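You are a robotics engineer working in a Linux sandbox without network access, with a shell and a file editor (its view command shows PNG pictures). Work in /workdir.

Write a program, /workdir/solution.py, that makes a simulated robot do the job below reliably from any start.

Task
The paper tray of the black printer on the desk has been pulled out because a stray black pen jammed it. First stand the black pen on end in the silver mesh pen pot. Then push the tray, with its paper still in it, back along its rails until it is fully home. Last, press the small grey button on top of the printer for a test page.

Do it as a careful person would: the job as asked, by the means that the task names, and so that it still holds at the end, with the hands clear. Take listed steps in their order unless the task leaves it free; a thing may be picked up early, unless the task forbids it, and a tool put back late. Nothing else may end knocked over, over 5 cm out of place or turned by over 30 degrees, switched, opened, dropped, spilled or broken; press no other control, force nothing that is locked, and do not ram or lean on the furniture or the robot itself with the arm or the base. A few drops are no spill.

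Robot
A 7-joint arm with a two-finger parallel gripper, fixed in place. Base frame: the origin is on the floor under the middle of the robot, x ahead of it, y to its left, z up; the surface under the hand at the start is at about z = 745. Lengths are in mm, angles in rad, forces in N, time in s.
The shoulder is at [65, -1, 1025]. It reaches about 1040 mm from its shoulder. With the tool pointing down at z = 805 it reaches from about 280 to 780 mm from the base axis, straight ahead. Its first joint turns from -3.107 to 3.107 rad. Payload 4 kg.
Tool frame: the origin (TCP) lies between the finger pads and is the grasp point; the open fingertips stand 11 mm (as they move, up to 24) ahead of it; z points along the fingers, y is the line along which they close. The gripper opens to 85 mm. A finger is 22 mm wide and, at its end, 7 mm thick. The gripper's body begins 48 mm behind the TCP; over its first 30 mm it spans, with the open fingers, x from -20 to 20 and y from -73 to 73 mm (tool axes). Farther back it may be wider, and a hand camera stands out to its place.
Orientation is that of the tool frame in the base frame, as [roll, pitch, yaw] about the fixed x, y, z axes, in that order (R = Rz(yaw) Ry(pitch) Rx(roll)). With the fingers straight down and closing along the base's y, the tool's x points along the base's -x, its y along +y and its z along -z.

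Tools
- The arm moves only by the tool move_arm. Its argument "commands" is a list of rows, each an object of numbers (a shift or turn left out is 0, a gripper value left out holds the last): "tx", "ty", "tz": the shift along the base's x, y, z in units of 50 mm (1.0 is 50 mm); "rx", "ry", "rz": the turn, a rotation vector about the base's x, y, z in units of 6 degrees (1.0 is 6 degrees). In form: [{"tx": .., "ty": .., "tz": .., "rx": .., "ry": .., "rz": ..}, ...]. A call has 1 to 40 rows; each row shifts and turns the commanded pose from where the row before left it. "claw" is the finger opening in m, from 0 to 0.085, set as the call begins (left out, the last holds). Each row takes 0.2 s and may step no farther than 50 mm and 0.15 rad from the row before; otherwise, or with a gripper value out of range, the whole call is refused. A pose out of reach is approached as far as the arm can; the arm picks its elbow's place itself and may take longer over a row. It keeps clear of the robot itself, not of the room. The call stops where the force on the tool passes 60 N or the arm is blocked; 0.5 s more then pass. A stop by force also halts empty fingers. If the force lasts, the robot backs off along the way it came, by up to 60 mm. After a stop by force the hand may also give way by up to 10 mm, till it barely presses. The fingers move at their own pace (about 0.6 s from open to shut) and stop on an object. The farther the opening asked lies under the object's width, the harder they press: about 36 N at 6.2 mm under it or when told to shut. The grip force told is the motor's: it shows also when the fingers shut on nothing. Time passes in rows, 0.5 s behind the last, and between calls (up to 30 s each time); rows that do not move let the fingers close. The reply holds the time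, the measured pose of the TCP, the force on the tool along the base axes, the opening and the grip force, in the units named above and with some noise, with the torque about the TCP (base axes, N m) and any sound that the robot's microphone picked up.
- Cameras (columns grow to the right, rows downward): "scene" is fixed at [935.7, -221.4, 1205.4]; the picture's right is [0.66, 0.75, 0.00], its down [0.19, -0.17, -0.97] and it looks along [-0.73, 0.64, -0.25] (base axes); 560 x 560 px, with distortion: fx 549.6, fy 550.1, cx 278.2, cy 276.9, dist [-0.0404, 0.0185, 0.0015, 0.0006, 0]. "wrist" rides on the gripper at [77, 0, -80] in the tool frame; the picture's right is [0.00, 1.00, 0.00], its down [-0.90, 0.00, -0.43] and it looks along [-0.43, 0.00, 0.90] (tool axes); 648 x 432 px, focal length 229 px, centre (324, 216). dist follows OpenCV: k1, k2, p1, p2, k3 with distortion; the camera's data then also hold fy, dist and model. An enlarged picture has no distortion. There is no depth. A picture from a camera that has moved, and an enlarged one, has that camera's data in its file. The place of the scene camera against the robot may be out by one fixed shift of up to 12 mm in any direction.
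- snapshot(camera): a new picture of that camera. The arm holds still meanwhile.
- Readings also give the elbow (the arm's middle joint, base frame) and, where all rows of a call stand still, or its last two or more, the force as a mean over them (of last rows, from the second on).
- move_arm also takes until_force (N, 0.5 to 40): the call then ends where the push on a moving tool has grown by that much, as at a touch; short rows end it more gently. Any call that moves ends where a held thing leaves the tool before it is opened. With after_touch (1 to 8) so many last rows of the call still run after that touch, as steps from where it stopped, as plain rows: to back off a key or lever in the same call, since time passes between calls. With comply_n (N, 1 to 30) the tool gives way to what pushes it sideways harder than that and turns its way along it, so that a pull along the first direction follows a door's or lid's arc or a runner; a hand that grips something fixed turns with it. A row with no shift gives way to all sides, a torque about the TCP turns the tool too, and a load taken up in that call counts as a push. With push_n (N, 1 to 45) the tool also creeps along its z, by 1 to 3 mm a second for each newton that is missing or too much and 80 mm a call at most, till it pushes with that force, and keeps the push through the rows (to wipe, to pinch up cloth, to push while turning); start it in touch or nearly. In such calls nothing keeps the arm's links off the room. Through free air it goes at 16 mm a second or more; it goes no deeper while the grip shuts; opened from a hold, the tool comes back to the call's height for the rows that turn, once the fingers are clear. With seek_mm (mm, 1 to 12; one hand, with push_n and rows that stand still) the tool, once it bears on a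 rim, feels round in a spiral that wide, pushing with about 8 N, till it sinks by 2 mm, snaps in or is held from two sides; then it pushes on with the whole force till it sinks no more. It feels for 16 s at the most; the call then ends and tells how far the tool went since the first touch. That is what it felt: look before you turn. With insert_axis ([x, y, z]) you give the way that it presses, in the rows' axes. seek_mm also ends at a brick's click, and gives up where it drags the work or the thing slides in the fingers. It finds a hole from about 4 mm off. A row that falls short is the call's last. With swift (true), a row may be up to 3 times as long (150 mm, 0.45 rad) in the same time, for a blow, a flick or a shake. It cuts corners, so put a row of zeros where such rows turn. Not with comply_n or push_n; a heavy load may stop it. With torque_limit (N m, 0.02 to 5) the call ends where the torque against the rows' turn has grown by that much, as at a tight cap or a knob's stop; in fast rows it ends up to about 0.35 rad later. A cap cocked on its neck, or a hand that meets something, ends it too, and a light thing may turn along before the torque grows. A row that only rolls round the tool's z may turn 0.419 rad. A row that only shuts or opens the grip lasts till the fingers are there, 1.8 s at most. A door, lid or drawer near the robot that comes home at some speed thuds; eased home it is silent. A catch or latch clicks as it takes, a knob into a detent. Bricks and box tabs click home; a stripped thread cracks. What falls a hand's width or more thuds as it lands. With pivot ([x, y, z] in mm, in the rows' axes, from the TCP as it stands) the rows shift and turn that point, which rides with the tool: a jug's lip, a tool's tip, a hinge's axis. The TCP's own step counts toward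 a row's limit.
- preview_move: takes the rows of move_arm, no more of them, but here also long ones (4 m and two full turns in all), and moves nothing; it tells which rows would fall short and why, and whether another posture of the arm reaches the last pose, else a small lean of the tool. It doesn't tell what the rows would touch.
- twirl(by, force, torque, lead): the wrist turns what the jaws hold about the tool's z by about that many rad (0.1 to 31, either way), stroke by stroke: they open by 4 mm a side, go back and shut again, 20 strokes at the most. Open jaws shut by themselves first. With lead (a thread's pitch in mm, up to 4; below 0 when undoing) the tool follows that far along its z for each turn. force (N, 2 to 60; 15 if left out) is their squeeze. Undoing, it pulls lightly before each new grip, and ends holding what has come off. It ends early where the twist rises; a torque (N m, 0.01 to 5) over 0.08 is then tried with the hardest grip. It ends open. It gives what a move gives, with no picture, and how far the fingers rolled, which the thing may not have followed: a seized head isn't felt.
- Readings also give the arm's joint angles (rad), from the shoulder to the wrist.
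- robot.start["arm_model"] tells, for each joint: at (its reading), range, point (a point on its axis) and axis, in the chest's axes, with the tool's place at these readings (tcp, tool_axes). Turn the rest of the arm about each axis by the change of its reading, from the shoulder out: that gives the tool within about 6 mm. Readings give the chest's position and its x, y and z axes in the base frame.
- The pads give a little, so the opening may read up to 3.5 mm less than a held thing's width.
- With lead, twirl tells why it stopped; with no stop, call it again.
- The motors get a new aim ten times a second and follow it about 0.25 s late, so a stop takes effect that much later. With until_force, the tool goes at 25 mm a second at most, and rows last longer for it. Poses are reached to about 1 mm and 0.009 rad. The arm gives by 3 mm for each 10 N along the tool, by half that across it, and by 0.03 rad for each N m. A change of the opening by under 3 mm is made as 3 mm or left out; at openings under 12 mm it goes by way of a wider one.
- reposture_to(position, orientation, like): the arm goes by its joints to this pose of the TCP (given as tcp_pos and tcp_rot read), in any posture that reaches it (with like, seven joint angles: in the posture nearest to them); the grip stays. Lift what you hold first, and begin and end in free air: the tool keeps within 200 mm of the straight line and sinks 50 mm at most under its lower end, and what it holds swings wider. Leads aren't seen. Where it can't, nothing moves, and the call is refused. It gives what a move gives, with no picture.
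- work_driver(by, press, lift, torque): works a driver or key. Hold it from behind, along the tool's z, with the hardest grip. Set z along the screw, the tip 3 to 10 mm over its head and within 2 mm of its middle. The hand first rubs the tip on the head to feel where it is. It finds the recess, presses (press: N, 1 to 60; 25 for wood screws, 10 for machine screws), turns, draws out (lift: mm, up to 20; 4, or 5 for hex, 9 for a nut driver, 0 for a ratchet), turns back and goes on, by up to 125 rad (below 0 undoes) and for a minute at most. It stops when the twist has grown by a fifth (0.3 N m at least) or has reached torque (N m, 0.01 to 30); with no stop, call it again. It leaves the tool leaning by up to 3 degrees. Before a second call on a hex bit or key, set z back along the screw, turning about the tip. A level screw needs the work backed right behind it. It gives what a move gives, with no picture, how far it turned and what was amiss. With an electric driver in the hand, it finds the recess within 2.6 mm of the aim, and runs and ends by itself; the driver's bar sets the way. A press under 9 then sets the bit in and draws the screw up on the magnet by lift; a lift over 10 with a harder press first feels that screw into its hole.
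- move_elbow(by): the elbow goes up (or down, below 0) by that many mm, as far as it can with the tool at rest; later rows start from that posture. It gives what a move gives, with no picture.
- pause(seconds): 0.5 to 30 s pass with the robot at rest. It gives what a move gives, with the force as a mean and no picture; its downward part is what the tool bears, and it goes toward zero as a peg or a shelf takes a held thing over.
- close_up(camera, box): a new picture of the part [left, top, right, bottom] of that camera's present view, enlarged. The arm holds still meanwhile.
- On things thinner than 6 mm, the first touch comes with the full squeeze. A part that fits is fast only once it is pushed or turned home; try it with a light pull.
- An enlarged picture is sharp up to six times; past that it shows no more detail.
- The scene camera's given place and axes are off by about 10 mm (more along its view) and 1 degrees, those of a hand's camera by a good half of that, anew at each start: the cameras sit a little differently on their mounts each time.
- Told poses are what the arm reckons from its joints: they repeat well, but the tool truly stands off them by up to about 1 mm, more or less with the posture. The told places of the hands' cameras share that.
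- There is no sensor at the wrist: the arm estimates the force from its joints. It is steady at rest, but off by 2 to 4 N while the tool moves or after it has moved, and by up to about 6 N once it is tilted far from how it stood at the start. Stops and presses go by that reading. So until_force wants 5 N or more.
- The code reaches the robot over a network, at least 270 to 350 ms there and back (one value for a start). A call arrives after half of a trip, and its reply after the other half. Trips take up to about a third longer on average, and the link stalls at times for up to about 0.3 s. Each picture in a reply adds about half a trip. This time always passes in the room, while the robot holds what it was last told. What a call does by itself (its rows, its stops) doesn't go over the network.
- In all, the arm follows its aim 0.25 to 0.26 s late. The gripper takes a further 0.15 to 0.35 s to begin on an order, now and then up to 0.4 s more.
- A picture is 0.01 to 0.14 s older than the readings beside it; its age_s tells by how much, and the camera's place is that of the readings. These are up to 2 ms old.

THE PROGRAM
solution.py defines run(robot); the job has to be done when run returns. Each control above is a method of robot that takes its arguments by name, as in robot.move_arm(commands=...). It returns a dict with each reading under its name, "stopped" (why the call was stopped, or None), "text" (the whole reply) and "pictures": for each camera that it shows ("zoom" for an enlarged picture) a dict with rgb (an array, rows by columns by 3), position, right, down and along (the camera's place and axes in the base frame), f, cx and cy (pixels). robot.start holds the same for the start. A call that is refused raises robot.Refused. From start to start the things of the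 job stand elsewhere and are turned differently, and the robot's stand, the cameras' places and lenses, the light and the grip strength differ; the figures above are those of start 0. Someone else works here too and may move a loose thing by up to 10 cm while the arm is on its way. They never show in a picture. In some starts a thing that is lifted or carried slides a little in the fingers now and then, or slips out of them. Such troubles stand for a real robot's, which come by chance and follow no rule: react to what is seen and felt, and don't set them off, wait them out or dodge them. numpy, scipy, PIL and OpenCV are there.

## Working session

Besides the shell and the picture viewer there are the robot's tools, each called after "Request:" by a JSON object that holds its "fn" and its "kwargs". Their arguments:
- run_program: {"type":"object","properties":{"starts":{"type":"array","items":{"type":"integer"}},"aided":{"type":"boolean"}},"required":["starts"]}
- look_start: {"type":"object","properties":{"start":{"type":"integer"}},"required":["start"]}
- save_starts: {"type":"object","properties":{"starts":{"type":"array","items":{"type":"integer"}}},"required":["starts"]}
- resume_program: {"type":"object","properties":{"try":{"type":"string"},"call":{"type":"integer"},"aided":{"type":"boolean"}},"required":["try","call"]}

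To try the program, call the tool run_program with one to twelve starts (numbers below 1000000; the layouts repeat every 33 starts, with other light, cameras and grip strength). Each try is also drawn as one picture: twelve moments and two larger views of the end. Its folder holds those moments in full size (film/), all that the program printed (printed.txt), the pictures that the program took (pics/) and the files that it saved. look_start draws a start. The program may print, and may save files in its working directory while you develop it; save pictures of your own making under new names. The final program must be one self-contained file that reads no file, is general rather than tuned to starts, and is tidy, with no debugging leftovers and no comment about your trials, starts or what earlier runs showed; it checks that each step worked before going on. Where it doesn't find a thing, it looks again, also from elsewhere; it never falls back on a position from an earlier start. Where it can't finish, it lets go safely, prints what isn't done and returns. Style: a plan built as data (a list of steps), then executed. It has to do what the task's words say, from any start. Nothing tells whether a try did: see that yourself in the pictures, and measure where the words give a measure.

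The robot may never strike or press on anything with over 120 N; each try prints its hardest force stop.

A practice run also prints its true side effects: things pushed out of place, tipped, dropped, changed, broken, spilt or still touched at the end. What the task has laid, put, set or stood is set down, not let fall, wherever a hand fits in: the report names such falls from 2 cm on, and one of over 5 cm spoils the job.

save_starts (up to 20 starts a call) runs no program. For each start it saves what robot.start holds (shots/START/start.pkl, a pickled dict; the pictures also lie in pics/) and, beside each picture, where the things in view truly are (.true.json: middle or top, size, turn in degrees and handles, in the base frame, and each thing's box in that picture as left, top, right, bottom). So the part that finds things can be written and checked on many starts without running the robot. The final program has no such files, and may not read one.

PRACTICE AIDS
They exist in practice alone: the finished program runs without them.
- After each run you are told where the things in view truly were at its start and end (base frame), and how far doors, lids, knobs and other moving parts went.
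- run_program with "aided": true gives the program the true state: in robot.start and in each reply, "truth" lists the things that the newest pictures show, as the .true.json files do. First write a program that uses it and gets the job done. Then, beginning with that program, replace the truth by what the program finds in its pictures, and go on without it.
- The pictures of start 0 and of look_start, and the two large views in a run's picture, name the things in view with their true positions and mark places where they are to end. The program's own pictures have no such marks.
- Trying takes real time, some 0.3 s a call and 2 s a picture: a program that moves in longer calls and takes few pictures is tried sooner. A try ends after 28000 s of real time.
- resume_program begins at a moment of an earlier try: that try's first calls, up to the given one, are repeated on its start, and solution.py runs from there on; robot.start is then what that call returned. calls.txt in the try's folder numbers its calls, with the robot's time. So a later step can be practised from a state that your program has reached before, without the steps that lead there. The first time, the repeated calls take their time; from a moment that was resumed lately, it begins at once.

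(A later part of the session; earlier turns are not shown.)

```bash
cd /workdir && sed -n 420,860p solution.py
```

```text
    return (points, *picture.sample(points))


def disc(radius):
    return cv2.getStructuringElement(cv2.MORPH_ELLIPSE, (2 * radius + 1, 2 * radius + 1))


def is_white(picture, rgb):
    brightest = rgb.max(axis=-1)
    return (rgb.min(axis=-1) > 0.7 * brightest) & (brightest > 0.45 * picture.level)


def is_dark(picture, rgb):
    return rgb.max(axis=-1) < 0.42 * picture.level


def papers(picture, centre, half, step):
    """White patches with a dark frame at the height of the tray's paper: (score, outline), best first."""
    points, rgb, seen = level_map(picture, centre, PAPER_Z, half, step)
    white = cv2.morphologyEx((is_white(picture, rgb) & seen).astype(np.uint8), cv2.MORPH_OPEN, disc(int(6 / step)))
    dark = cv2.dilate((is_dark(picture, rgb) & seen).astype(np.uint8), disc(int(np.ceil(6 / step))))
    found = []
    for contour in cv2.findContours(white, cv2.RETR_EXTERNAL, cv2.CHAIN_APPROX_NONE)[0]:
        hull = cv2.convexHull(contour)
        area, length = cv2.contourArea(hull) * step ** 2, max(cv2.minAreaRect(hull)[1]) * step
        if not 9000 < area < 70000 or length > 330:
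            continue
        columns, rows = contour[:, 0].T
        open_view = cv2.erode(seen.astype(np.uint8), disc(2))[rows, columns] > 0
        framed = dark[rows, columns][open_view].sum() / max(open_view.sum(), 0.6 * len(rows))
        if framed > 0.6:
            found.append((framed * min(1.0, area / 30000), points[hull[:, 0, 1], hull[:, 0, 0]]))
    return sorted(found, key=lambda item: -item[0])


def rough_tray(picture, centre):
    """The tray from one picture that shows all its paper, or None."""
    for _, outline in papers(picture, centre, 330, 2.0):
        (x, y), size, degrees = cv2.minAreaRect(outline[:, :2].astype(np.float32))
        options = []
        for quarter in range(4):
            inward = heading(np.radians(degrees + 90 * quarter))
            depth, width = size if quarter % 2 == 0 else size[::-1]
            beyond = grid(np.array([x, y, PAPER_Z]), inward, np.cross(inward, UP),
                          depth / 2 + np.arange(45, 100, 5), np.arange(-100, 101, 5))
            rgb, seen = picture.sample(beyond)
            darkness = (is_dark(picture, rgb) & seen).sum() / max(seen.sum(), 60)
            front = np.array([x, y, 0]) - inward * depth / 2
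            lintel = picture.hits(picture.rays(at_height(front + inward * depth, PAPER_Z)), SLOT_Z)
            if abs(width - 2 * PAPER_HALF) < 20:
                yaw = np.radians(degrees + 90 * quarter - 90)
                options.append((darkness, Tray(front[0], front[1], yaw, (lintel - front) @ inward)))
        options.sort(key=lambda item: -item[0])
        if options and options[0][0] > 0.85 and all(other[0] < options[0][0] - 0.15 for other in options[1:]):
            return options[0][1]
    return None


def tray_edges(tray):
    """The paper's edges and the lintel above it, as (axis across the edge, sign outward, place, height)."""
    return [(0, -1, -PAPER_HALF, PAPER_Z), (0, 1, PAPER_HALF, PAPER_Z),
            (1, -1, 0.0, PAPER_Z), (1, 1, tray.face, SLOT_Z)]


def edge_rays(picture, tray, search):
    """For each of the tray's edges, rays to where the paper ends in the picture."""
    camera, found = tray.local(picture.position), []
    offsets = np.arange(-search, search, 0.25)
    for axis, sign, place, z in tray_edges(tray):
        along = np.arange(15, tray.face - 30, 6.0) if axis == 0 else np.arange(-80, 81, 5.0)
        across = np.eye(3)[axis]
        points = tray.world(grid(place * across + z * UP, sign * across, np.eye(3)[1 - axis], offsets, along))
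        rgb, seen = picture.sample(points)
        rays = []
        hidden = sign * (camera[axis] - place) > 15
        for line, profile, visible in zip(points, rgb[..., 2], seen):
            drop = np.convolve(profile, np.r_[-np.ones(6), np.ones(6)] / 6, "valid")
            at = int(np.argmax(drop)) + 6
            bright, dark = profile[max(at - 14, 0):at - 5].mean(), profile[at + 5:at + 14].mean()
            sharp = dark <= 0.45 * bright and bright >= 0.25 * picture.level
            if hidden or not visible.all() or not 12 < at < len(profile) - 12 or not sharp:
                continue
            share = np.clip((profile[at - 10:at + 10] - dark) / (bright - dark), 0, 1).sum()
            rays.append(picture.rays(line[at - 10] + (share - 0.5) * (line[1] - line[0])))
        found.append(np.array(rays).reshape(-1, 3))
    return found


def fit_tray(pictures, tray):
    """The tray and the hand camera's mount that suit all the pictures best, or None."""
    mount = np.zeros(6)
    spread = np.array([4.0, 4.0, 7.0, 0.009, 0.009, 0.009])
    for search in (18, 8):
        rays = [edge_rays(picture, tray, search) for picture in pictures]

        def misfit(values):
            trial, errors = Tray(*values[:4]), [values[4:] / spread]
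            for picture, edges in zip(pictures, rays):
                picture.remount(values[4:])
                for (axis, _, place, z), edge in zip(tray_edges(trial), edges):
                    errors.append(trial.local(picture.hits(edge, z))[:, axis] - place)
            return np.concatenate(errors)

        if min(sum(len(edges[k]) for edges in rays) for k in range(4)) < 20:
            return None
        values = least_squares(misfit, np.r_[tray.values, mount], loss="soft_l1", f_scale=0.7,
                               x_scale=np.r_[1, 1, 0.005, 1, spread / 4]).x
        error = np.median(np.abs(misfit(values)[6:]))
        tray, mount = Tray(*values[:4]), values[4:]
    return (tray, mount) if error < 1.0 else None


def tray_slide(picture, tray):
    """How far in from its supposed place the tray is seen, if it is there or farther out; else None."""
    places = tray.local(picture.hits(edge_rays(picture, tray, 32)[2], PAPER_Z))[:, 1]
    return np.median(places[places < 5]) if np.sum(places < 5) > 6 else None


Pen = namedtuple("Pen", "centre axis floor")


def darkness_map(rgb, usable, shaded, step):
    """From 0 to 1: how much darker than its surroundings each point of a narrow thing is.

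    What is not usable counts as bright surroundings, except where it is shaded.
    """
    value = rgb.max(axis=-1)
    value = np.where(usable | shaded, value, np.percentile(value[usable], 70)).astype(np.float32)
    ground = cv2.morphologyEx(cv2.blur(value, (3, 3)), cv2.MORPH_CLOSE, disc(int(13 / step)))
    return (np.clip((0.75 - value / np.maximum(ground, 1)) / 0.4, 0, 1) * usable).astype(np.float32)


def fit_barrel(spots, dark, part):
    """Middle and direction of the bar that best covers the dark spots of one part."""
    middle = spots[part].mean(axis=0)
    axis = np.linalg.svd(spots[part] - middle, full_matrices=False)[2][0]
    near = np.abs((spots - middle) @ [-axis[1], axis[0]]) < 22
    near &= np.abs((spots - middle) @ axis) < BARREL_LENGTH
    spots, gain = spots[near], dark[near] - 0.5

    def place(values):
        angle = np.arctan2(axis[1], axis[0]) + values[2] / 60
        return middle + values[0] * axis + values[1] * np.array([-axis[1], axis[0]]), heading(angle)[:2]

    def loss(values):
        centre, along = place(values)
        length, width = np.abs((spots - centre) @ along), np.abs((spots - centre) @ [-along[1], along[0]])
        cover = np.clip((BARREL_LENGTH / 2 - length) / 3 + 0.5, 0, 1) * np.clip((PEN_RADIUS - width) / 2 + 0.5, 0, 1)
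        return -cover @ gain + 0.002 * values[0] ** 2

    first = min(([slide, side, 0.0] for slide in range(-40, 41, 5) for side in (-3, 0, 3)), key=loss)
    simplex = first + np.vstack([np.zeros(3), np.diag([4.0, 1.5, 1.5])])
    return place(minimize(loss, first, method="Nelder-Mead", options={"initial_simplex": simplex, "xatol": 0.05}).x)


def lying_pen(picture, tray, floor, centre, half):
    """The pen lying on the paper or on the desk (by the floor's height) near centre, or None."""
    on_paper = floor == PAPER_Z
    step = 1.0 if half < 200 else 1.5
    points, rgb, usable = level_map(picture, centre, floor + PEN_RADIUS, half, step)
    covered = tray.hides(picture.position, points, 1.0 if on_paper else 3.0)
    usable &= ~covered
    under = tray.local(picture.hits(picture.rays(points), floor))
    if on_paper:
        usable &= (np.abs(under[..., 0]) < PAPER_HALF - 1.5) & (under[..., 1] > 1.5)
    else:
        loose_dark = (is_dark(picture, rgb) & ~covered).astype(np.uint8)
        broad_dark = cv2.morphologyEx(loose_dark, cv2.MORPH_OPEN, disc(int(13 / step)))
        usable &= (under[..., 1] < tray.face + 20) & (cv2.dilate(broad_dark, disc(int(6 / step))) == 0)
    if usable.sum() < 2000:
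        return None
    in_slot = (under[..., 1] > tray.face - 10) & (np.abs(under[..., 0]) < PAPER_HALF - 1.5)
    raw = darkness_map(rgb, usable, in_slot, step)
    dark = cv2.morphologyEx(raw, cv2.MORPH_CLOSE, disc(int(2 / step)))
    solid = cv2.morphologyEx((dark > 0.5).astype(np.uint8), cv2.MORPH_OPEN, disc(1))
    count, labels, stats, _ = cv2.connectedComponentsWithStats(cv2.dilate(solid, disc(int(3 / step))))
    spots, value, best = points[usable][:, :2], rgb.max(axis=-1), None
    for label in range(1, count):
        part = ((labels == label) & (solid > 0))[usable]
        if not 180 < part.sum() * step ** 2 < 2400 or np.hypot(*stats[label, 2:4]) * step > 190:
            continue
        middle, axis = fit_barrel(spots, dark[usable], part)
        length, side = np.abs((points[..., :2] - middle) @ axis), (points[..., :2] - middle) @ [-axis[1], axis[0]]
        inside = usable & (length < BARREL_LENGTH / 2 - 2) & (np.abs(side) < PEN_RADIUS - 1)
        flanks = (length < PEN_LENGTH / 2) & (np.abs(np.abs(side) - 16) < 8)
        if not inside.any() or not flanks[usable].any():
            continue
        shown = inside.sum() * step ** 2 / ((BARREL_LENGTH - 4) * (2 * PEN_RADIUS - 2))
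        fill = raw[inside].mean()
        if on_paper:
            alone = np.mean(value[flanks & usable] > 1.6 * np.median(value[inside])) > 0.8
        else:
            wood = wood_on_both(picture, rgb[flanks & usable & (side < 0)], rgb[flanks & usable & (side > 0)])
            black = np.median(value[inside]) < 0.37 * np.percentile(value[flanks & usable], 70)
            alone = wood + black * min(flanks[covered].sum(), wood) > 0.55 * 32 * PEN_LENGTH / step ** 2
        if alone and shown > (0.25 if on_paper else 0.45) and fill > 0.62 and (best is None or shown * fill > best[0]):
            best = shown * fill, Pen(at_height(middle, floor + PEN_RADIUS), at_height(axis, 0), floor)


def greyness(picture, rgb):
    """The share of blue, which is low on wood and high on silver and white."""
    return rgb[..., 2] / (rgb[..., 0] + 0.15 * picture.level)


def wood_on_both(picture, left, right):
    """How many of two sets of colours are wood; 0 if both show woods of different hues."""
    woods = [rgb[(greyness(picture, rgb) < WOOD_GREY) & ~is_dark(picture, rgb)] for rgb in (left, right)]
    if min(map(len, woods)) < 0.2 * max(map(len, woods)) + 1:
        return sum(map(len, woods))
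    hues = [np.median(wood[:, 1] / wood[:, 0]) for wood in woods]
    return sum(map(len, woods)) if abs(hues[0] - hues[1]) < 0.05 else 0


def grey_map(picture, centre, z, half, step):
    """Points at the height z and their greyness, which is NaN where they are dark or out of view."""
    points, rgb, seen = level_map(picture, centre, z, half, step)
    return points, np.where(seen & ~is_dark(picture, rgb), greyness(picture, rgb), np.nan).astype(np.float32)


def ring_mean(values, seen, inner, outer, step):
    """Around each map point: the mean of the values seen in a ring, and the share of it that is seen."""
    reach = np.arange(-int(outer / step) - 1, int(outer / step) + 2) * step
    radius = np.hypot(*np.meshgrid(reach, reach))
    ring = ((radius >= inner) & (radius <= outer)).astype(np.float32)
    share = cv2.filter2D(seen.astype(np.float32), -1, ring / ring.sum(), borderType=cv2.BORDER_CONSTANT)
    total = cv2.filter2D(values * seen, -1, ring / ring.sum(), borderType=cv2.BORDER_CONSTANT)
    return total / np.maximum(share, 0.05), share


def pot_in(picture, centre, half, least=0.6):
    """The middle of the pot within half of centre, from its silver rim and floor, or None."""
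    step = 1.0 if half < 200 else 2.0
    points, grey = grey_map(picture, centre, POT_RIM_Z - 2, half + 50, step)
    rim = cv2.dilate(np.nan_to_num(grey), disc(1)) + 0 * grey
    votes, count = np.zeros((2, *grey.shape), np.float32)
    for spoke in circle(np.zeros(3), 0, [1 / step])[0, :, 1::-1]:
        on, beside = (np.roll(values, -np.rint(radius * spoke).astype(int), (0, 1))
                      for values, radius in ((rim, POT_RADIUS - 2), (grey, POT_RADIUS + 4)))
        votes += np.nan_to_num(np.clip((on - beside - 0.04) / 0.1, 0, 1)) * (beside < WOOD_GREY)
        count += np.isfinite(on - beside)
    score = cv2.GaussianBlur(votes / np.maximum(count, 30), (0, 0), 1.0)
    _, floor = grey_map(picture, centre, POT_FLOOR_Z, half + 50, step)
    floor, share = ring_mean(np.nan_to_num(floor), np.isfinite(floor), 0, POT_RADIUS - 12, step)
    score[(share > 0.3) & (floor < WOOD_GREY - 0.1)] = 0
    score[np.linalg.norm((points - centre)[..., :2], axis=-1) > half] = 0
    best = np.unravel_index(np.argmax(score), score.shape)
    return at_height(points[best], DESK_Z) if score[best] > least else None


def circle(centre, z, radii):
    angles = np.linspace(0, 2 * np.pi, 48, endpoint=False)
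    spokes = np.column_stack([np.cos(angles), np.sin(angles), 0 * angles])
    return at_height(centre, z) + np.asarray(radii, float)[:, None, None] * spokes


def pen_stands(picture, pot):
    """Whether a dark line leans from the pot's floor over its rim."""
    feet = np.vstack([circle(pot, POT_FLOOR_Z, [8, 16, 24, 31])[:, ::3].reshape(-1, 3), at_height(pot, POT_FLOOR_Z)])
    rests = circle(pot, POT_RIM_Z, [0, 15, 26, 31, 34]).reshape(-1, 3)
    along = unit(rests[None] - feet[:, None])[:, :, None]
    lines = (feet[:, None, None] + along * np.linspace(40, 122, 20)[:, None]).reshape(-1, 20, 3)
    rgb, seen = picture.sample(lines)
    around, _ = picture.sample(circle(pot, POT_RIM_Z, [45, 55]))
    dark = seen & (rgb.max(axis=-1) < 0.55 * np.median(around.max(axis=-1)))
    return dark.mean(axis=1).max() > 0.7


def pen_has_shifted(picture, foot, along):
    """Whether the background shows where the held pen's barrel should be, near its foot (tool frame)."""
    places, sides = np.arange(-60.0, -25), np.arange(-22, 22.1, 0.5)
    rgb, seen = picture.sample(placed(picture.hand, grid(foot, np.eye(3)[1], along, sides, places)))
    value = rgb.max(axis=-1)
    flank = np.median(value[:, np.abs(sides) > 12], axis=1)
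    clear = seen.all(axis=1) & (flank > 0.35 * picture.level)
    width = (value < 0.6 * flank[:, None])[:, np.abs(sides) < 12].sum(axis=1) * 0.5
    return np.sum(clear & (width < 4)) > 2


def button_in(picture, expected):
    """The middle of the round grey button near its expected place, or None."""
    points, rgb, seen = level_map(picture, expected, BUTTON_Z, 45, 0.5)
    value = rgb.mean(axis=-1)
    value = np.minimum(value, np.percentile(value, 96.5))
    inside, share = ring_mean(value, seen, 0, BUTTON_RADIUS, 0.5)
    around, _ = ring_mean(value, seen, BUTTON_RADIUS + 1, BUTTON_RADIUS + 6, 0.5)
    near = np.linalg.norm(points - expected, axis=-1) < 18
    contrast = np.where(near & (share > 0.95), inside - around, 0)
    best = np.unravel_index(np.argmax(contrast), contrast.shape)
    return points[best] if contrast[best] > 0.3 * inside[best] > 0 else None


def tray_lamp_lit(picture, tray, button):
    """Whether the orange lamp behind the button, which tells of an open tray, is lit."""
    rgb, _ = picture.sample(grid(at_height(button, PILLAR_Z), tray.right, tray.inward,
                                 np.arange(-12, 13), np.arange(22, 80)))
    return np.mean(rgb[..., 0] > 215) > 0.012


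def page_printed(picture, tray):
    """Whether a white page lies in the printer's output bin."""
    rgb, seen = picture.sample(tray.world(grid(BODY_Z * UP, np.eye(3)[0], np.eye(3)[1],
                                               np.arange(-70, 71, 2), tray.face + np.arange(30, 160, 2))))
    return seen.sum() > 500 and np.mean(is_white(picture, rgb)[seen]) > 0.4


# ---------------------------------------------------------------- choosing poses

Grasp = namedtuple("Grasp", "pose opening grip along length")


def pen_points(grasp):
    """Points along the held pen from its top to its foot, in the tool frame."""
    return grasp.grip + np.linspace(grasp.length - PEN_LENGTH, grasp.length, 15)[:, None] * grasp.along


def cheapest(options):
    """The choice of the cheapest (cost, choice), or None."""
    return min(options, key=lambda option: option[0], default=(0, None))[1]


def holding(grasp, along, ahead):
    """Tool axes that point the held pen's foot along a direction in the upright plane through `ahead`."""
    side = np.sign(grasp.along[0]) * np.cross(-UP, ahead)
    held = np.column_stack([grasp.along, [0, 1, 0], np.cross(grasp.along, [0, 1, 0])])
    return np.column_stack([along, side, np.cross(along, side)]) @ held.T


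def grasps(arm, clearance, pen, facing, clip):
    """Ways to take the pen near one end, with the fingers tipped towards the other, as (cost, grasp).

    The hand camera is on the side of the pen's far end if facing is 1, and on the other if it is -1.
    The end with the clip, if its place is known, costs more.
    """
    holds = [(35, 45), (25, 45), (45, 45), (15, 45), (35, 38), (25, 38), (45, 38), (35, 30), (45, 30)]
    for opening in (28, 20):
        fingers, body = finger_points(opening), body_points(opening)
        for sign, (pitch, offset), roll in itertools.product((1, -1), holds, (0, -5, 5)):
            along = sign * pen.axis
            R = leaning(facing * along, facing * np.radians(pitch), np.radians(roll))
            grip = pen.centre - offset * along
            down = np.cross(along, R[:, 1])
            p = grip - R @ (CORNER * [facing, 1, 1])
            pose = Pose(p + down * (pen.floor + 0.5 - (p + fingers @ R.T)[:, 2].min()) / down[2], R)
            ease = min(arm.ease(pose), arm.ease(shifted(pose, HOVER * UP)))
            near, far = clearance(placed(pose, fingers)), clearance(placed(pose, body))
            far = min(far, placed(pose, body)[:, 2].min() - pen.floor)
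            if ease > 0 and near > 2.5 and far > 6:
                cost = (2 * (1 - ease) + abs(pitch - 33) / 15 + abs(roll) / 5 + (45 - offset) / 12
                        + (28 - opening) / 8 + max(0, 8 - near) / 3 + max(0, 18 - far) / 6
                        + 3 * (clip is not None and (clip - pen.centre) @ along < 0))
                yield cost, Grasp(pose, opening, (grip - pose.p) @ R, along @ R, offset + PEN_LENGTH / 2)


def rakes(arm, clearance, pen, goal, margin):
    """Ways to slide the shut fingertips in behind the pen and pull it towards the goal, as (cost, (pose, pull))."""
    across = np.cross(pen.axis, UP)
    across *= np.sign((goal - pen.centre) @ across)
    fingers, body = finger_points(0), body_points(0)
    for pitch, swing, twist in itertools.product((0.15, 0.4, 0.6, 0.8, 0.9), range(0, 360, 30), (0, 90, -90, 180)):
        R = leaning(turn(UP, np.radians(swing)) @ across, pitch) @ turn(UP, np.radians(twist))
        tips, behind = fingers @ R.T, unit(np.cross(R[:, 2], pen.axis))
        behind *= -np.sign(behind @ across)
        for offset, gap in itertools.product((0, -25, 25, -42, 42, -55, 55, -68, 68), (2 * margin, margin)):
            p = at_height(pen.centre + offset * pen.axis - TIP * R[:, 2], pen.floor + 1 - tips[:, 2].min())
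            p += across * (PEN_RADIUS + gap - ((p + tips - pen.centre) @ behind).min()) / (across @ behind)
            pose = Pose(p, R)
            if clearance(p + tips) < margin or arm.ease(pose) <= 0:
                continue
            way = [shifted(pose, by) for by in (0, -15 * R[:, 2], -RAKE * R[:, 2], RAKE * across)]
            near, far = (clearance(np.vstack([placed(stop, points) for stop in way])) for points in (fingers, body))
            far = min(far, placed(pose, body)[:, 2].min() - pen.floor)
            ease = min(map(arm.ease, way))
            if ease > 0 and near > margin and far > 8:
                cost = (2 * (1 - ease) + abs(offset) / 25 + pitch + abs(twist) / 180
                        + max(0, 6 - gap) / 3 + max(0, 6 - near) / 3 + max(0, 18 - far) / 6)
                yield cost, (pose, RAKE * across)


def placements(arm, tray, pot, grasp):
    """Poses that stand the held pen on the pot's floor, leaning to the far rim, as (cost, pose)."""
    foot, hand = pen_points(grasp)[-1], hand_points(RELEASE)
    for azimuth, from_rim in itertools.product(np.radians(np.arange(0, 360, 10)), (12, 15, 18)):
        R = holding(grasp, np.sin(LEAN) * heading(azimuth) - np.cos(LEAN) * UP, heading(azimuth))
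        aside = POT_RADIUS - from_rim - (POT_RIM_Z - POT_FLOOR_Z) * np.tan(LEAN)
        pose = Pose(at_height(pot, POT_FLOOR_Z) - aside * heading(azimuth) - R @ foot, R)
        ease = min(arm.ease(pose), arm.ease(shifted(pose, ABOVE_POT * UP)))
        room, gap = tray.distance(placed(pose, hand)).min(), pot_distance(pot, placed(pose, hand)).min()
        if ease > 0 and room > 15:
            cost = (4 * (1 - ease) + abs(arm.spin(pose) - arm.present_spin()) + from_rim / 10
                    + max(0, 60 - room) / 10 + max(0, 6 - gap))
            yield cost, pose


def layings(arm, clearance, middle, grasp):
    """Poses that lay the held pen level with its middle at the given point, as (cost, pose)."""
    hand = hand_points(RELEASE)
    for along in map(heading, np.radians(np.arange(0, 360, 15))):
        R = holding(grasp, along, along)
        pose = Pose(middle - R @ pen_points(grasp).mean(axis=0), R)
        ease = min(arm.ease(pose), arm.ease(shifted(pose, ABOVE_POT * UP)))
        room = clearance(placed(shifted(pose, 15 * UP), hand))
        if ease > 0 and clearance(placed(pose, hand)) > 2.5:
            yield 2 * (1 - ease) + abs(arm.spin(pose)) / 2 + max(0, 20 - room) / 3, pose


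# ---------------------------------------------------------------- the job

class Job:
    """What is known about the things, and the steps of the plan."""

    def __init__(self, robot):
        self.robot, self.arm = robot, Arm(robot)
        self.mount = np.zeros(6)
        self.tray = self.pot = self.pen = self.grasp = self.grip_width = self.stand = self.button = None
        self.pen_in_pot = self.pot_rechecked = self.tray_touched = False

    # Looking and moving.

    def look(self):
        reply = self.robot.snapshot(camera="wrist")
        return Picture(reply["pictures"]["wrist"], self.mount, self.arm.pose, self.arm.width)

    def view(self, target, distance, lean=0.2, spin=None):
        """A picture of the target from above, with the hand tipped as far as the arm needs."""
        spin = np.clip(self.arm.present_spin(), -2.2, 2.2) if spin is None else spin
        poses = [self.arm.viewing(target, distance, lean + more, spin)
                 for more in (0, 0.1, -0.1, 0.2, -0.2, 0.35, -0.35)]
        self.travel(max(poses, key=lambda pose: min(self.arm.ease(pose), 0.7)))
        return self.look()

    def views(self, targets, *how):
        """(target, picture) for each of the targets that the arm can get a view of."""
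        for target in targets:
            with contextlib.suppress(Failure):
                yield target, self.view(target, *how)

    def holds_pen(self):
        return self.grasp is not None and 5 < self.arm.width < 16

    def hold_is_sound(self):
```

```bash
cd /workdir && sed -n 860,1281p solution.py
```

```text
    def hold_is_sound(self):
        """Whether the pen is held and the fingers have not closed further, as they do when it twists."""
        return self.holds_pen() and abs(self.arm.width - self.grip_width) < 1

    def shape(self, opening=None):
        """Points on the hand and on what it holds, in the tool frame."""
        hand = hand_points(self.arm.width if opening is None else opening)
        return np.vstack([hand, pen_points(self.grasp)]) if self.holds_pen() else hand

    def clearance(self, points):
        """The least distance of the points from the tray, the printer and the pot."""
        if self.tray is None:
            return points[..., 2].min() - BUTTON_Z
        nearest = self.tray.distance(points).min()
        return nearest if self.pot is None else min(nearest, pot_distance(self.pot, points, self.pen_in_pot).min())

    def free_ways(self, goals, shape):
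        """Ways through the goals that keep the shape clear of the things, the lowest first.

        A way that begins high up also comes with a dip, which lets the forearm pass the robot's mast.
        """
        arm, given = self.arm, [self.arm.pose, *goals]
        wanted = min(25, *(self.clearance(placed(pose, shape)) for pose in given)) - 2
        ease = min(0.1, *map(arm.ease, given)) - 0.1
        detours = sorted(itertools.product(DESK_Z + np.arange(120, 400, 40), (0, 40, 90, 160)), key=sum)
        for room, (height, back) in itertools.product((wanted, min(wanted, 2)), detours):
            first, second = (arm.drawn_up(pose, height, back) for pose in given[:2])
            for dip in (0, 30, 60) if first.p[2] > BUTTON_Z + 120 else (0,):
                way = [shifted(first, -dip * UP), second, *goals]
                poses = arm.route(way, 15)
                if (min(map(arm.ease, poses)) <= ease
                        or self.clearance(np.vstack([placed(pose, shape) for pose in poses])) <= room):
                    break
                yield way

    def travel(self, *goals, opening=None):
        """Go through the goals by a way that is clear of the things and of the robot itself."""
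        arm, shape = self.arm, self.shape(opening)
        if self.clearance(placed(arm.pose, shape)) > 60 and arm.pose.p[2] > BUTTON_Z:
            arm.settle()
        claw = {} if opening is None else {"claw": opening / 1000}
        for way in itertools.islice(self.free_ways(goals, shape), 15):
            if not arm.meets_itself(way):
                return arm.go(*way, **claw)
        raise Failure("there is no free way")

    def places_round(self, near, radius):
        """Places on the desk all round the robot, those near the given point first."""
        angles = np.radians(np.arange(-120, 121, 40))
        ring = [at_height(self.arm.shoulder + radius * heading(angle), DESK_Z) for angle in angles]
        return sorted(ring, key=lambda place: np.linalg.norm(level(place - near)))

    def paper_middle(self):
        return self.tray.world([0, self.tray.face / 2 - 5, PAPER_Z])

    # The tray and the pot.

    def tray_pictures(self):
        """Pictures in which to seek the tray: those of the start, then new ones from all round."""
        start = self.robot.start
        yield [Picture(start["pictures"]["scene"]), Picture(start["pictures"]["wrist"], None, self.arm.pose)]
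        for _, picture in self.views(self.places_round(self.arm.pose.p, 520), 520, 0.3, 0.0):
            yield [picture]

    def find_tray(self):
        for pictures in self.tray_pictures():
            found = [paper for picture in pictures for paper in papers(picture, self.arm.shoulder, 950, 3.0)]
            for score, outline in sorted(found, key=lambda paper: -paper[0])[:3]:
                middle = outline.mean(axis=0)
                if score > 0.7 and np.linalg.norm(level(middle - self.arm.shoulder)) < 850:
                    for spin in (np.sign(self.arm.present_spin()) * 1.6, 0.0):
                        self.tray = rough_tray(self.view(middle, 400, 0.3, spin), middle)
                        if self.tray is not None:
                            return
        raise Failure("the tray is not in sight")

    def measure_tray(self):
        """Fit the tray and the hand camera's mount to pictures from several sides."""
        side = 1 if self.arm.present_spin() > 0 else -1
        pictures = []
        for distance, lean, spin in ((380, 0.3, 1.6), (330, 0.25, 0.0), (340, 0.25, -1.5), (330, 0.55, 0.7)):
            pictures.append(self.view(self.paper_middle(), distance, lean, side * spin))
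        fit = fit_tray(pictures, self.tray)
        if fit is None:
            raise Failure("the tray's edges do not fit")
        self.tray, self.mount = fit

    def track_tray(self):
        """See where along its rails the tray has got to."""
        slide = tray_slide(self.view(self.tray.world([0, 70, PAPER_Z]), 300, 0.0), self.tray)
        if slide is None:
            raise Failure("the paper's front edge is not in sight")
        self.tray, self.tray_touched = self.tray.pushed(slide), False

    def find_pot(self):
        """Look for the pot where it last stood, or else from the tray outwards."""
        front = self.tray.world([0, -150, DESK_Z])
        places = ([] if self.pot is None else [self.pot]) + [front] + self.places_round(front, 430)
        for place, picture in self.views([at_height(place, POT_RIM_Z) for place in places], 290):
            pot = pot_in(picture, place, 260)
            if pot is not None:
                self.pot = pot
                return
        raise Failure("the pen pot is not in sight")

    def look_into_pot(self):
        """Place the pot anew from close above; returns the picture."""
        for _ in range(3):
            picture = self.view(at_height(self.pot, POT_RIM_Z), 230, 0.1)
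            pot = pot_in(picture, self.pot, 130)
            if pot is None:
                self.find_pot()
                continue
            moved, self.pot = np.linalg.norm(pot - self.pot), pot
            if moved < 30:
                return picture
        raise Failure("the pen pot does not stay in place")

    # The pen.

    def find_pen(self):
        """Look for the pen on the paper, in the pot and on the desk, then with the tray drawn farther out."""
        if self.holds_pen():
            self.lay_pen_down()
        elif self.grasp is not None:
            self.let_go(self.grasp.opening)
        self.pen, self.pen_in_pot = None, False
        middle = self.paper_middle()
        between = at_height((middle + self.pot) / 2, DESK_Z)
        for lean, spin in ((0.25, None), (0.55, 0.0), (0.0, 0.0)):
            self.pen = lying_pen(self.view(middle, 300, lean, spin), self.tray, PAPER_Z, middle, 170)
            if self.pen is not None:
                return
            self.pen_in_pot = pen_stands(self.look_into_pot(), self.pot)
            if self.pen_in_pot:
                return
            for place, picture in self.views((self.pot, between), 360, lean, spin):
                self.pen = lying_pen(picture, self.tray, DESK_Z, place, 330)
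                if self.pen is not None:
                    return
            if self.tray.has_play():
                self.draw_tray_out()
                self.track_tray()
        raise Failure("the pen is not in sight")

    def hover_over_pen(self, clip):
        """Bring the open fingers over the pen, following it if it lies elsewhere; returns the grasp."""
        for _ in range(3):
            pen = self.pen
            grasp = cheapest(grasps(self.arm, self.clearance, pen, 1, clip))
            if grasp is None and pen.floor == DESK_Z:
                grasp = cheapest(grasps(self.arm, self.clearance, pen, -1, clip))
            if grasp is None:
                self.free_pen()
                raise Failure("the pen had to be freed first")
            self.travel(shifted(grasp.pose, HOVER * UP), opening=grasp.opening)
            self.pen = seen = lying_pen(self.look(), self.tray, pen.floor, pen.centre, 150)
            if seen is None:
                break
            side, grip = np.cross(pen.axis, UP), placed(grasp.pose, grasp.grip)
            off = (seen.centre + seen.axis * ((grip - seen.centre) @ seen.axis) - grip) @ side
            if abs(off) < 3 and abs(seen.axis @ side) < 0.08 and np.linalg.norm(seen.centre - pen.centre) < 8:
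                return grasp._replace(pose=shifted(grasp.pose, off * side))
        raise Failure("the pen has moved")

    def close_on_pen(self, clip=None):
        """Shut the fingers on the pen where it lies."""
        arm, grasp = self.arm, self.hover_over_pen(clip)
        arm.go(shifted(grasp.pose, 14 * UP), step=15)
        above = arm.touch_down(14, 6)
        if above < 3:
            arm.follow([shifted(arm.pose, 1.2 * UP)])
            arm.grip(0)
            self.grasp, self.grip_width = grasp, arm.width

    def pick_pen(self):
        """Pick the pen up; by its other end if the fingers feel the clip, on which it tends to twist."""
        self.close_on_pen()
        if self.holds_pen() and self.grip_width > CLIP_WIDTH:
            clip = placed(self.arm.pose, self.grasp.grip)
            self.let_go(self.grasp.opening)
            self.lift()
            self.close_on_pen(clip)
        self.lift()
        if not self.holds_pen():
            raise Failure("the fingers missed the pen")

    def let_go(self, opening):
        self.arm.grip(opening)
        self.grasp = None

    def lift(self):
        """Rise from the floor, first drawing whatever lies under the printer's face out of it."""
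        depth = self.tray.local(placed(self.arm.pose, self.shape()))[:, 1].max()
        out = np.clip(depth + 20 - self.tray.face, 0, 80)
        self.arm.step(8 * UP, 4 * UP - out * self.tray.inward, (HOVER - 12) * UP)

    def free_pen(self):
        """Pull a pen that cannot be grasped where it lies towards the open, or move the tray out of its way."""
        pen = self.pen
        goal = self.tray.world([0, 60, 0] if pen.floor == PAPER_Z else [0, -140, 0])
        self.tray_touched = True
        choice = cheapest(rakes(self.arm, self.clearance, pen, goal, 3.0))
        under_handle = pen.floor == DESK_Z and -90 < self.tray.local(pen.centre)[1] < 0
        if choice is None and pen.floor == PAPER_Z and self.tray.has_play():
            self.draw_tray_out()
        elif choice is None and under_handle and self.tray.face > 170:
            self.slide_tray_in(self.pushing(HANDLE_FRONT + 70, 0.0))
            self.leave_handle()
        else:
            for margin in (1.2, 0.0, -1.5):
                choice = choice or cheapest(rakes(self.arm, self.clearance, pen, goal, margin))
            if choice is None:
                raise Failure("the pen is out of reach")
            self.rake(*choice)

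    def rake(self, pose, pull):
        """Slide the shut fingertips down to the floor behind the pen and pull."""
        arm, ahead = self.arm, pose.R[:, 2]
        self.travel(shifted(pose, -RAKE * ahead), opening=0)
        arm.go(shifted(pose, -22 * ahead), step=10)
        arm.feel(pose.p + 5 * ahead - arm.pose.p, 6, 1.0)
        arm.follow([shifted(arm.pose, 1.5 * UP)])
        arm.feel(pull, 15, 2.5)
        self.lift()

    def draw_tray_out(self):
        """Draw the tray out as far as it goes, by the inside of its front plate."""
        arm, tray = self.arm, self.tray
        R = leaning(-tray.inward, 0.0)
        pose = Pose(tray.world([0, PLATE_BACK + 10 + PAD_HALF, PAPER_Z + 10 + TIP]), R)
        self.travel(shifted(pose, 40 * UP), opening=0)
        arm.go(pose, step=10)
        arm.feel(-(14 + FACE_FARTHEST - tray.face) * tray.inward, 35, 1.5)
        self.tray = tray.pushed(min(tray.local(arm.pose.p)[1] - PAD_HALF - PLATE_BACK, 0))
        arm.step(6 * tray.inward, HOVER * UP)

    def lay_pen_down(self):
        """Lay the held pen on the middle of the paper and let go."""
        arm, middle = self.arm, self.tray.world([0, self.tray.face / 2 - 20, PAPER_Z + PEN_RADIUS])
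        pose = cheapest(layings(arm, self.clearance, middle, self.grasp))
        if pose is None:
            raise Failure("there is no room to lay the pen down")
        self.travel(shifted(pose, ABOVE_POT * UP))
        arm.feel((15 - ABOVE_POT) * UP, 7, 4.0)
        arm.touch_down(arm.pose.p[2] - pose.p[2], 8, 1.5)
        arm.follow([shifted(arm.pose, UP)])
        self.let_go(RELEASE)
        self.lift()

    def carry_pen(self):
        """Turn the pen upright over the open desk, bring it over the pot and see how it sits in the fingers."""
        if not self.hold_is_sound():
            raise Failure("the pen is not held as it was grasped")
        self.stand = cheapest(placements(self.arm, self.tray, self.pot, self.grasp))
        if self.stand is None:
            raise Failure("the pot is out of reach")
        above = shifted(self.stand, ABOVE_POT * UP)
        before = shifted(above, 130 * unit(level(self.paper_middle() - self.pot)))
        roomy = self.arm.ease(before) > 0.2 and self.clearance(placed(before, self.shape())) > 25
        self.travel(*([before, above] if roomy else [above]))
        if not self.hold_is_sound() or pen_has_shifted(self.look(), pen_points(self.grasp)[-1], self.grasp.along):
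            raise Failure("the pen has shifted in the fingers")

    def lower_pen(self):
        """Lower the pen until its foot rests on the pot's floor; after a second miss, lay it down to take it anew."""
        arm, above = self.arm, self.arm.pose
        entered = arm.feel(-45 * UP, 7, 4.0) < 5 and self.hold_is_sound()
        pot = pot_in(self.look(), self.pot, 130, 0.45)
        if entered and (self.pot_rechecked or pot is not None and np.linalg.norm(pot - self.pot) < 20):
            arm.feel(-55 * UP, 7, 4.0)
            if self.holds_pen():
                left = arm.touch_down(arm.pose.p[2] - self.stand.p[2], 20)
                if left < 11 and self.holds_pen():
                    return
        arm.follow([above])
        if self.holds_pen() and self.pot_rechecked:
            self.lay_pen_down()
        elif self.holds_pen():
            self.look_into_pot()
        self.pot_rechecked = self.holds_pen()
        raise Failure("the pen did not reach the pot's floor")

    def release_pen(self):
        arm = self.arm
        arm.follow([shifted(arm.pose, 1.5 * UP)])
        self.let_go(RELEASE)
        arm.step(20 * UP - 40 * arm.pose.R[:, 2], 90 * UP, step=15)
        self.pen_in_pot = True
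        if not pen_stands(self.look_into_pot(), self.pot):
            raise Failure("the pen does not stand in the pot")

    # The tray and the button.

    def pushing(self, y, pitch):
        """The pose with the back of the shut fingers against the handle, which is at y."""
        R = leaning(-self.tray.inward, -pitch)
        return Pose(self.tray.world([0, y, HANDLE_Z]) - R @ FINGER_BACK, R)

    def handle_place(self):
        """Where along the rails the fingers bear on the handle."""
        return self.tray.local(placed(self.arm.pose, FINGER_BACK))[1]

    def slide_tray_in(self, goal):
        """Set the shut fingers against the handle and push it to the goal pose."""
        arm, hand = self.arm, hand_points(0)
        starts = [self.pushing(HANDLE_FRONT - 12, pitch) for pitch in (0.1, 0.0, -0.1, -0.2, -0.3, 0.38)]
        starts = starts[::-1] if self.tray.face < 50 else starts
        start = max(starts, key=lambda pose: min(pot_distance(self.pot, placed(pose, hand), True).min(), 20))
        self.travel(start, opening=0)
        for force in (22, 42):
            if arm.follow(arm.route([goal], 5), until_force=force):
                break

    def leave_handle(self):
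        self.tray = self.tray.pushed(max(self.handle_place() - HANDLE_FRONT, 0))
        self.arm.step(-40 * self.tray.inward, step=15)

    def push_tray(self):
        """Push the tray in until its stop is felt at the place where it is home."""
        home = self.tray.face + HANDLE_HOME
        self.slide_tray_in(self.pushing(home - 7, 0.38))
        for force in (15, 25, 42):
            stopped = self.arm.feel(30 * self.tray.inward, force, 0.8) > 0
            beyond = self.handle_place() - home
            if stopped and beyond > -1 or beyond > 8:
                break
        self.leave_handle()
        if not stopped or not -4 < beyond <= 8:
            raise Failure("the tray is not home")

    def find_button(self):
        expected = self.tray.world([BUTTON_X, self.tray.face + BUTTON_BEHIND, BUTTON_Z])
        for distance, lean, spin in ((200, 0.6, 0.0), (240, 0.45, 0.8), (240, 0.45, -0.8)):
            picture = self.view(expected, distance, lean, spin)
            self.button = button_in(picture, expected)
            if self.button is not None:
                if tray_lamp_lit(picture, self.tray, self.button):
                    raise Failure("the printer still shows the tray as open")
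                return
        raise Failure("the button is not in sight")

    def press_button(self):
        arm = self.arm
        axes = [leaning(arm.outward(self.button), pitch) for pitch in np.radians(np.arange(15, 60, 5))]
        poses = [Pose(self.button - R @ CORNER, R) for R in axes]
        pose = max(poses, key=lambda pose: min(arm.ease(shifted(pose, 30 * UP)), 0.3))
        for force in (10, 25, 40):
            self.travel(shifted(pose, 30 * UP), opening=0)
            arm.go(shifted(pose, 5 * UP), step=10)
            arm.feel(-(9 + force / 2) * UP, force, 0.75)
            clicked = "click" in (arm.state.get("heard") or "")
            arm.step(30 * UP)
            if clicked:
                return
            self.robot.pause(seconds=10)
            if page_printed(self.view(self.button, 200, 0.6, 0.0), self.tray):
                return
        raise Failure("the button did not click")

    def move_clear(self):
        """Let go of the pen if it is still held, and rise clear of everything."""
        if self.holds_pen():
            self.lay_pen_down()
        place = self.arm.shoulder + 470 * self.arm.outward(self.arm.pose.p)
        self.travel(self.arm.spun(at_height(place, BUTTON_Z + 150), -UP, np.clip(self.arm.present_spin(), -2, 2)))


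# ---------------------------------------------------------------- the plan

Step = namedtuple("Step", "name action back_to tries wanted")


def always(job):
    return True


def pen_is_out(job):
    return not job.pen_in_pot


def tray_was_touched(job):
    return job.tray_touched


PLAN = [
    Step("find the tray", Job.find_tray, "find the tray", 2, always),
    Step("measure the tray", Job.measure_tray, "find the tray", 3, always),
    Step("find the pen pot", Job.find_pot, "find the pen pot", 2, always),
    Step("look into the pen pot", Job.look_into_pot, "find the pen pot", 3, always),
    Step("see where the tray is", Job.track_tray, "find the tray", 3, tray_was_touched),
    Step("find the pen", Job.find_pen, "find the pen", 7, always),
    Step("pick up the pen", Job.pick_pen, "see where the tray is", 16, pen_is_out),
    Step("carry the pen to the pot", Job.carry_pen, "find the pen", 12, pen_is_out),
    Step("stand the pen on the pot's floor", Job.lower_pen, "carry the pen to the pot", 10, pen_is_out),
    Step("let go of the pen", Job.release_pen, "find the pen", 4, pen_is_out),
    Step("push the tray home", Job.push_tray, "push the tray home", 3, always),
    Step("find the button", Job.find_button, "push the tray home", 3, always),
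    Step("press the button", Job.press_button, "find the button", 2, always),
]


def run(robot):
    job, names = Job(robot), [step.name for step in PLAN]
    failures, index = dict.fromkeys(names, 0), 0
    while index < len(PLAN):
        step = PLAN[index]
        try:
            if step.wanted(job):
                step.action(job)
            index += 1
        except (Failure, robot.Refused) as trouble:
            print(f"Could not {step.name}: {trouble}.")
            failures[step.name] += 1
            if failures[step.name] >= step.tries:
                break
            index = names.index(step.back_to)
    try:
        job.move_clear()
    except (Failure, robot.Refused) as trouble:
        print(f"Could not move clear: {trouble}.")
    print("Not done: " + ", ".join(names[index:]) + "." if index < len(PLAN) else "The job is done.")
```

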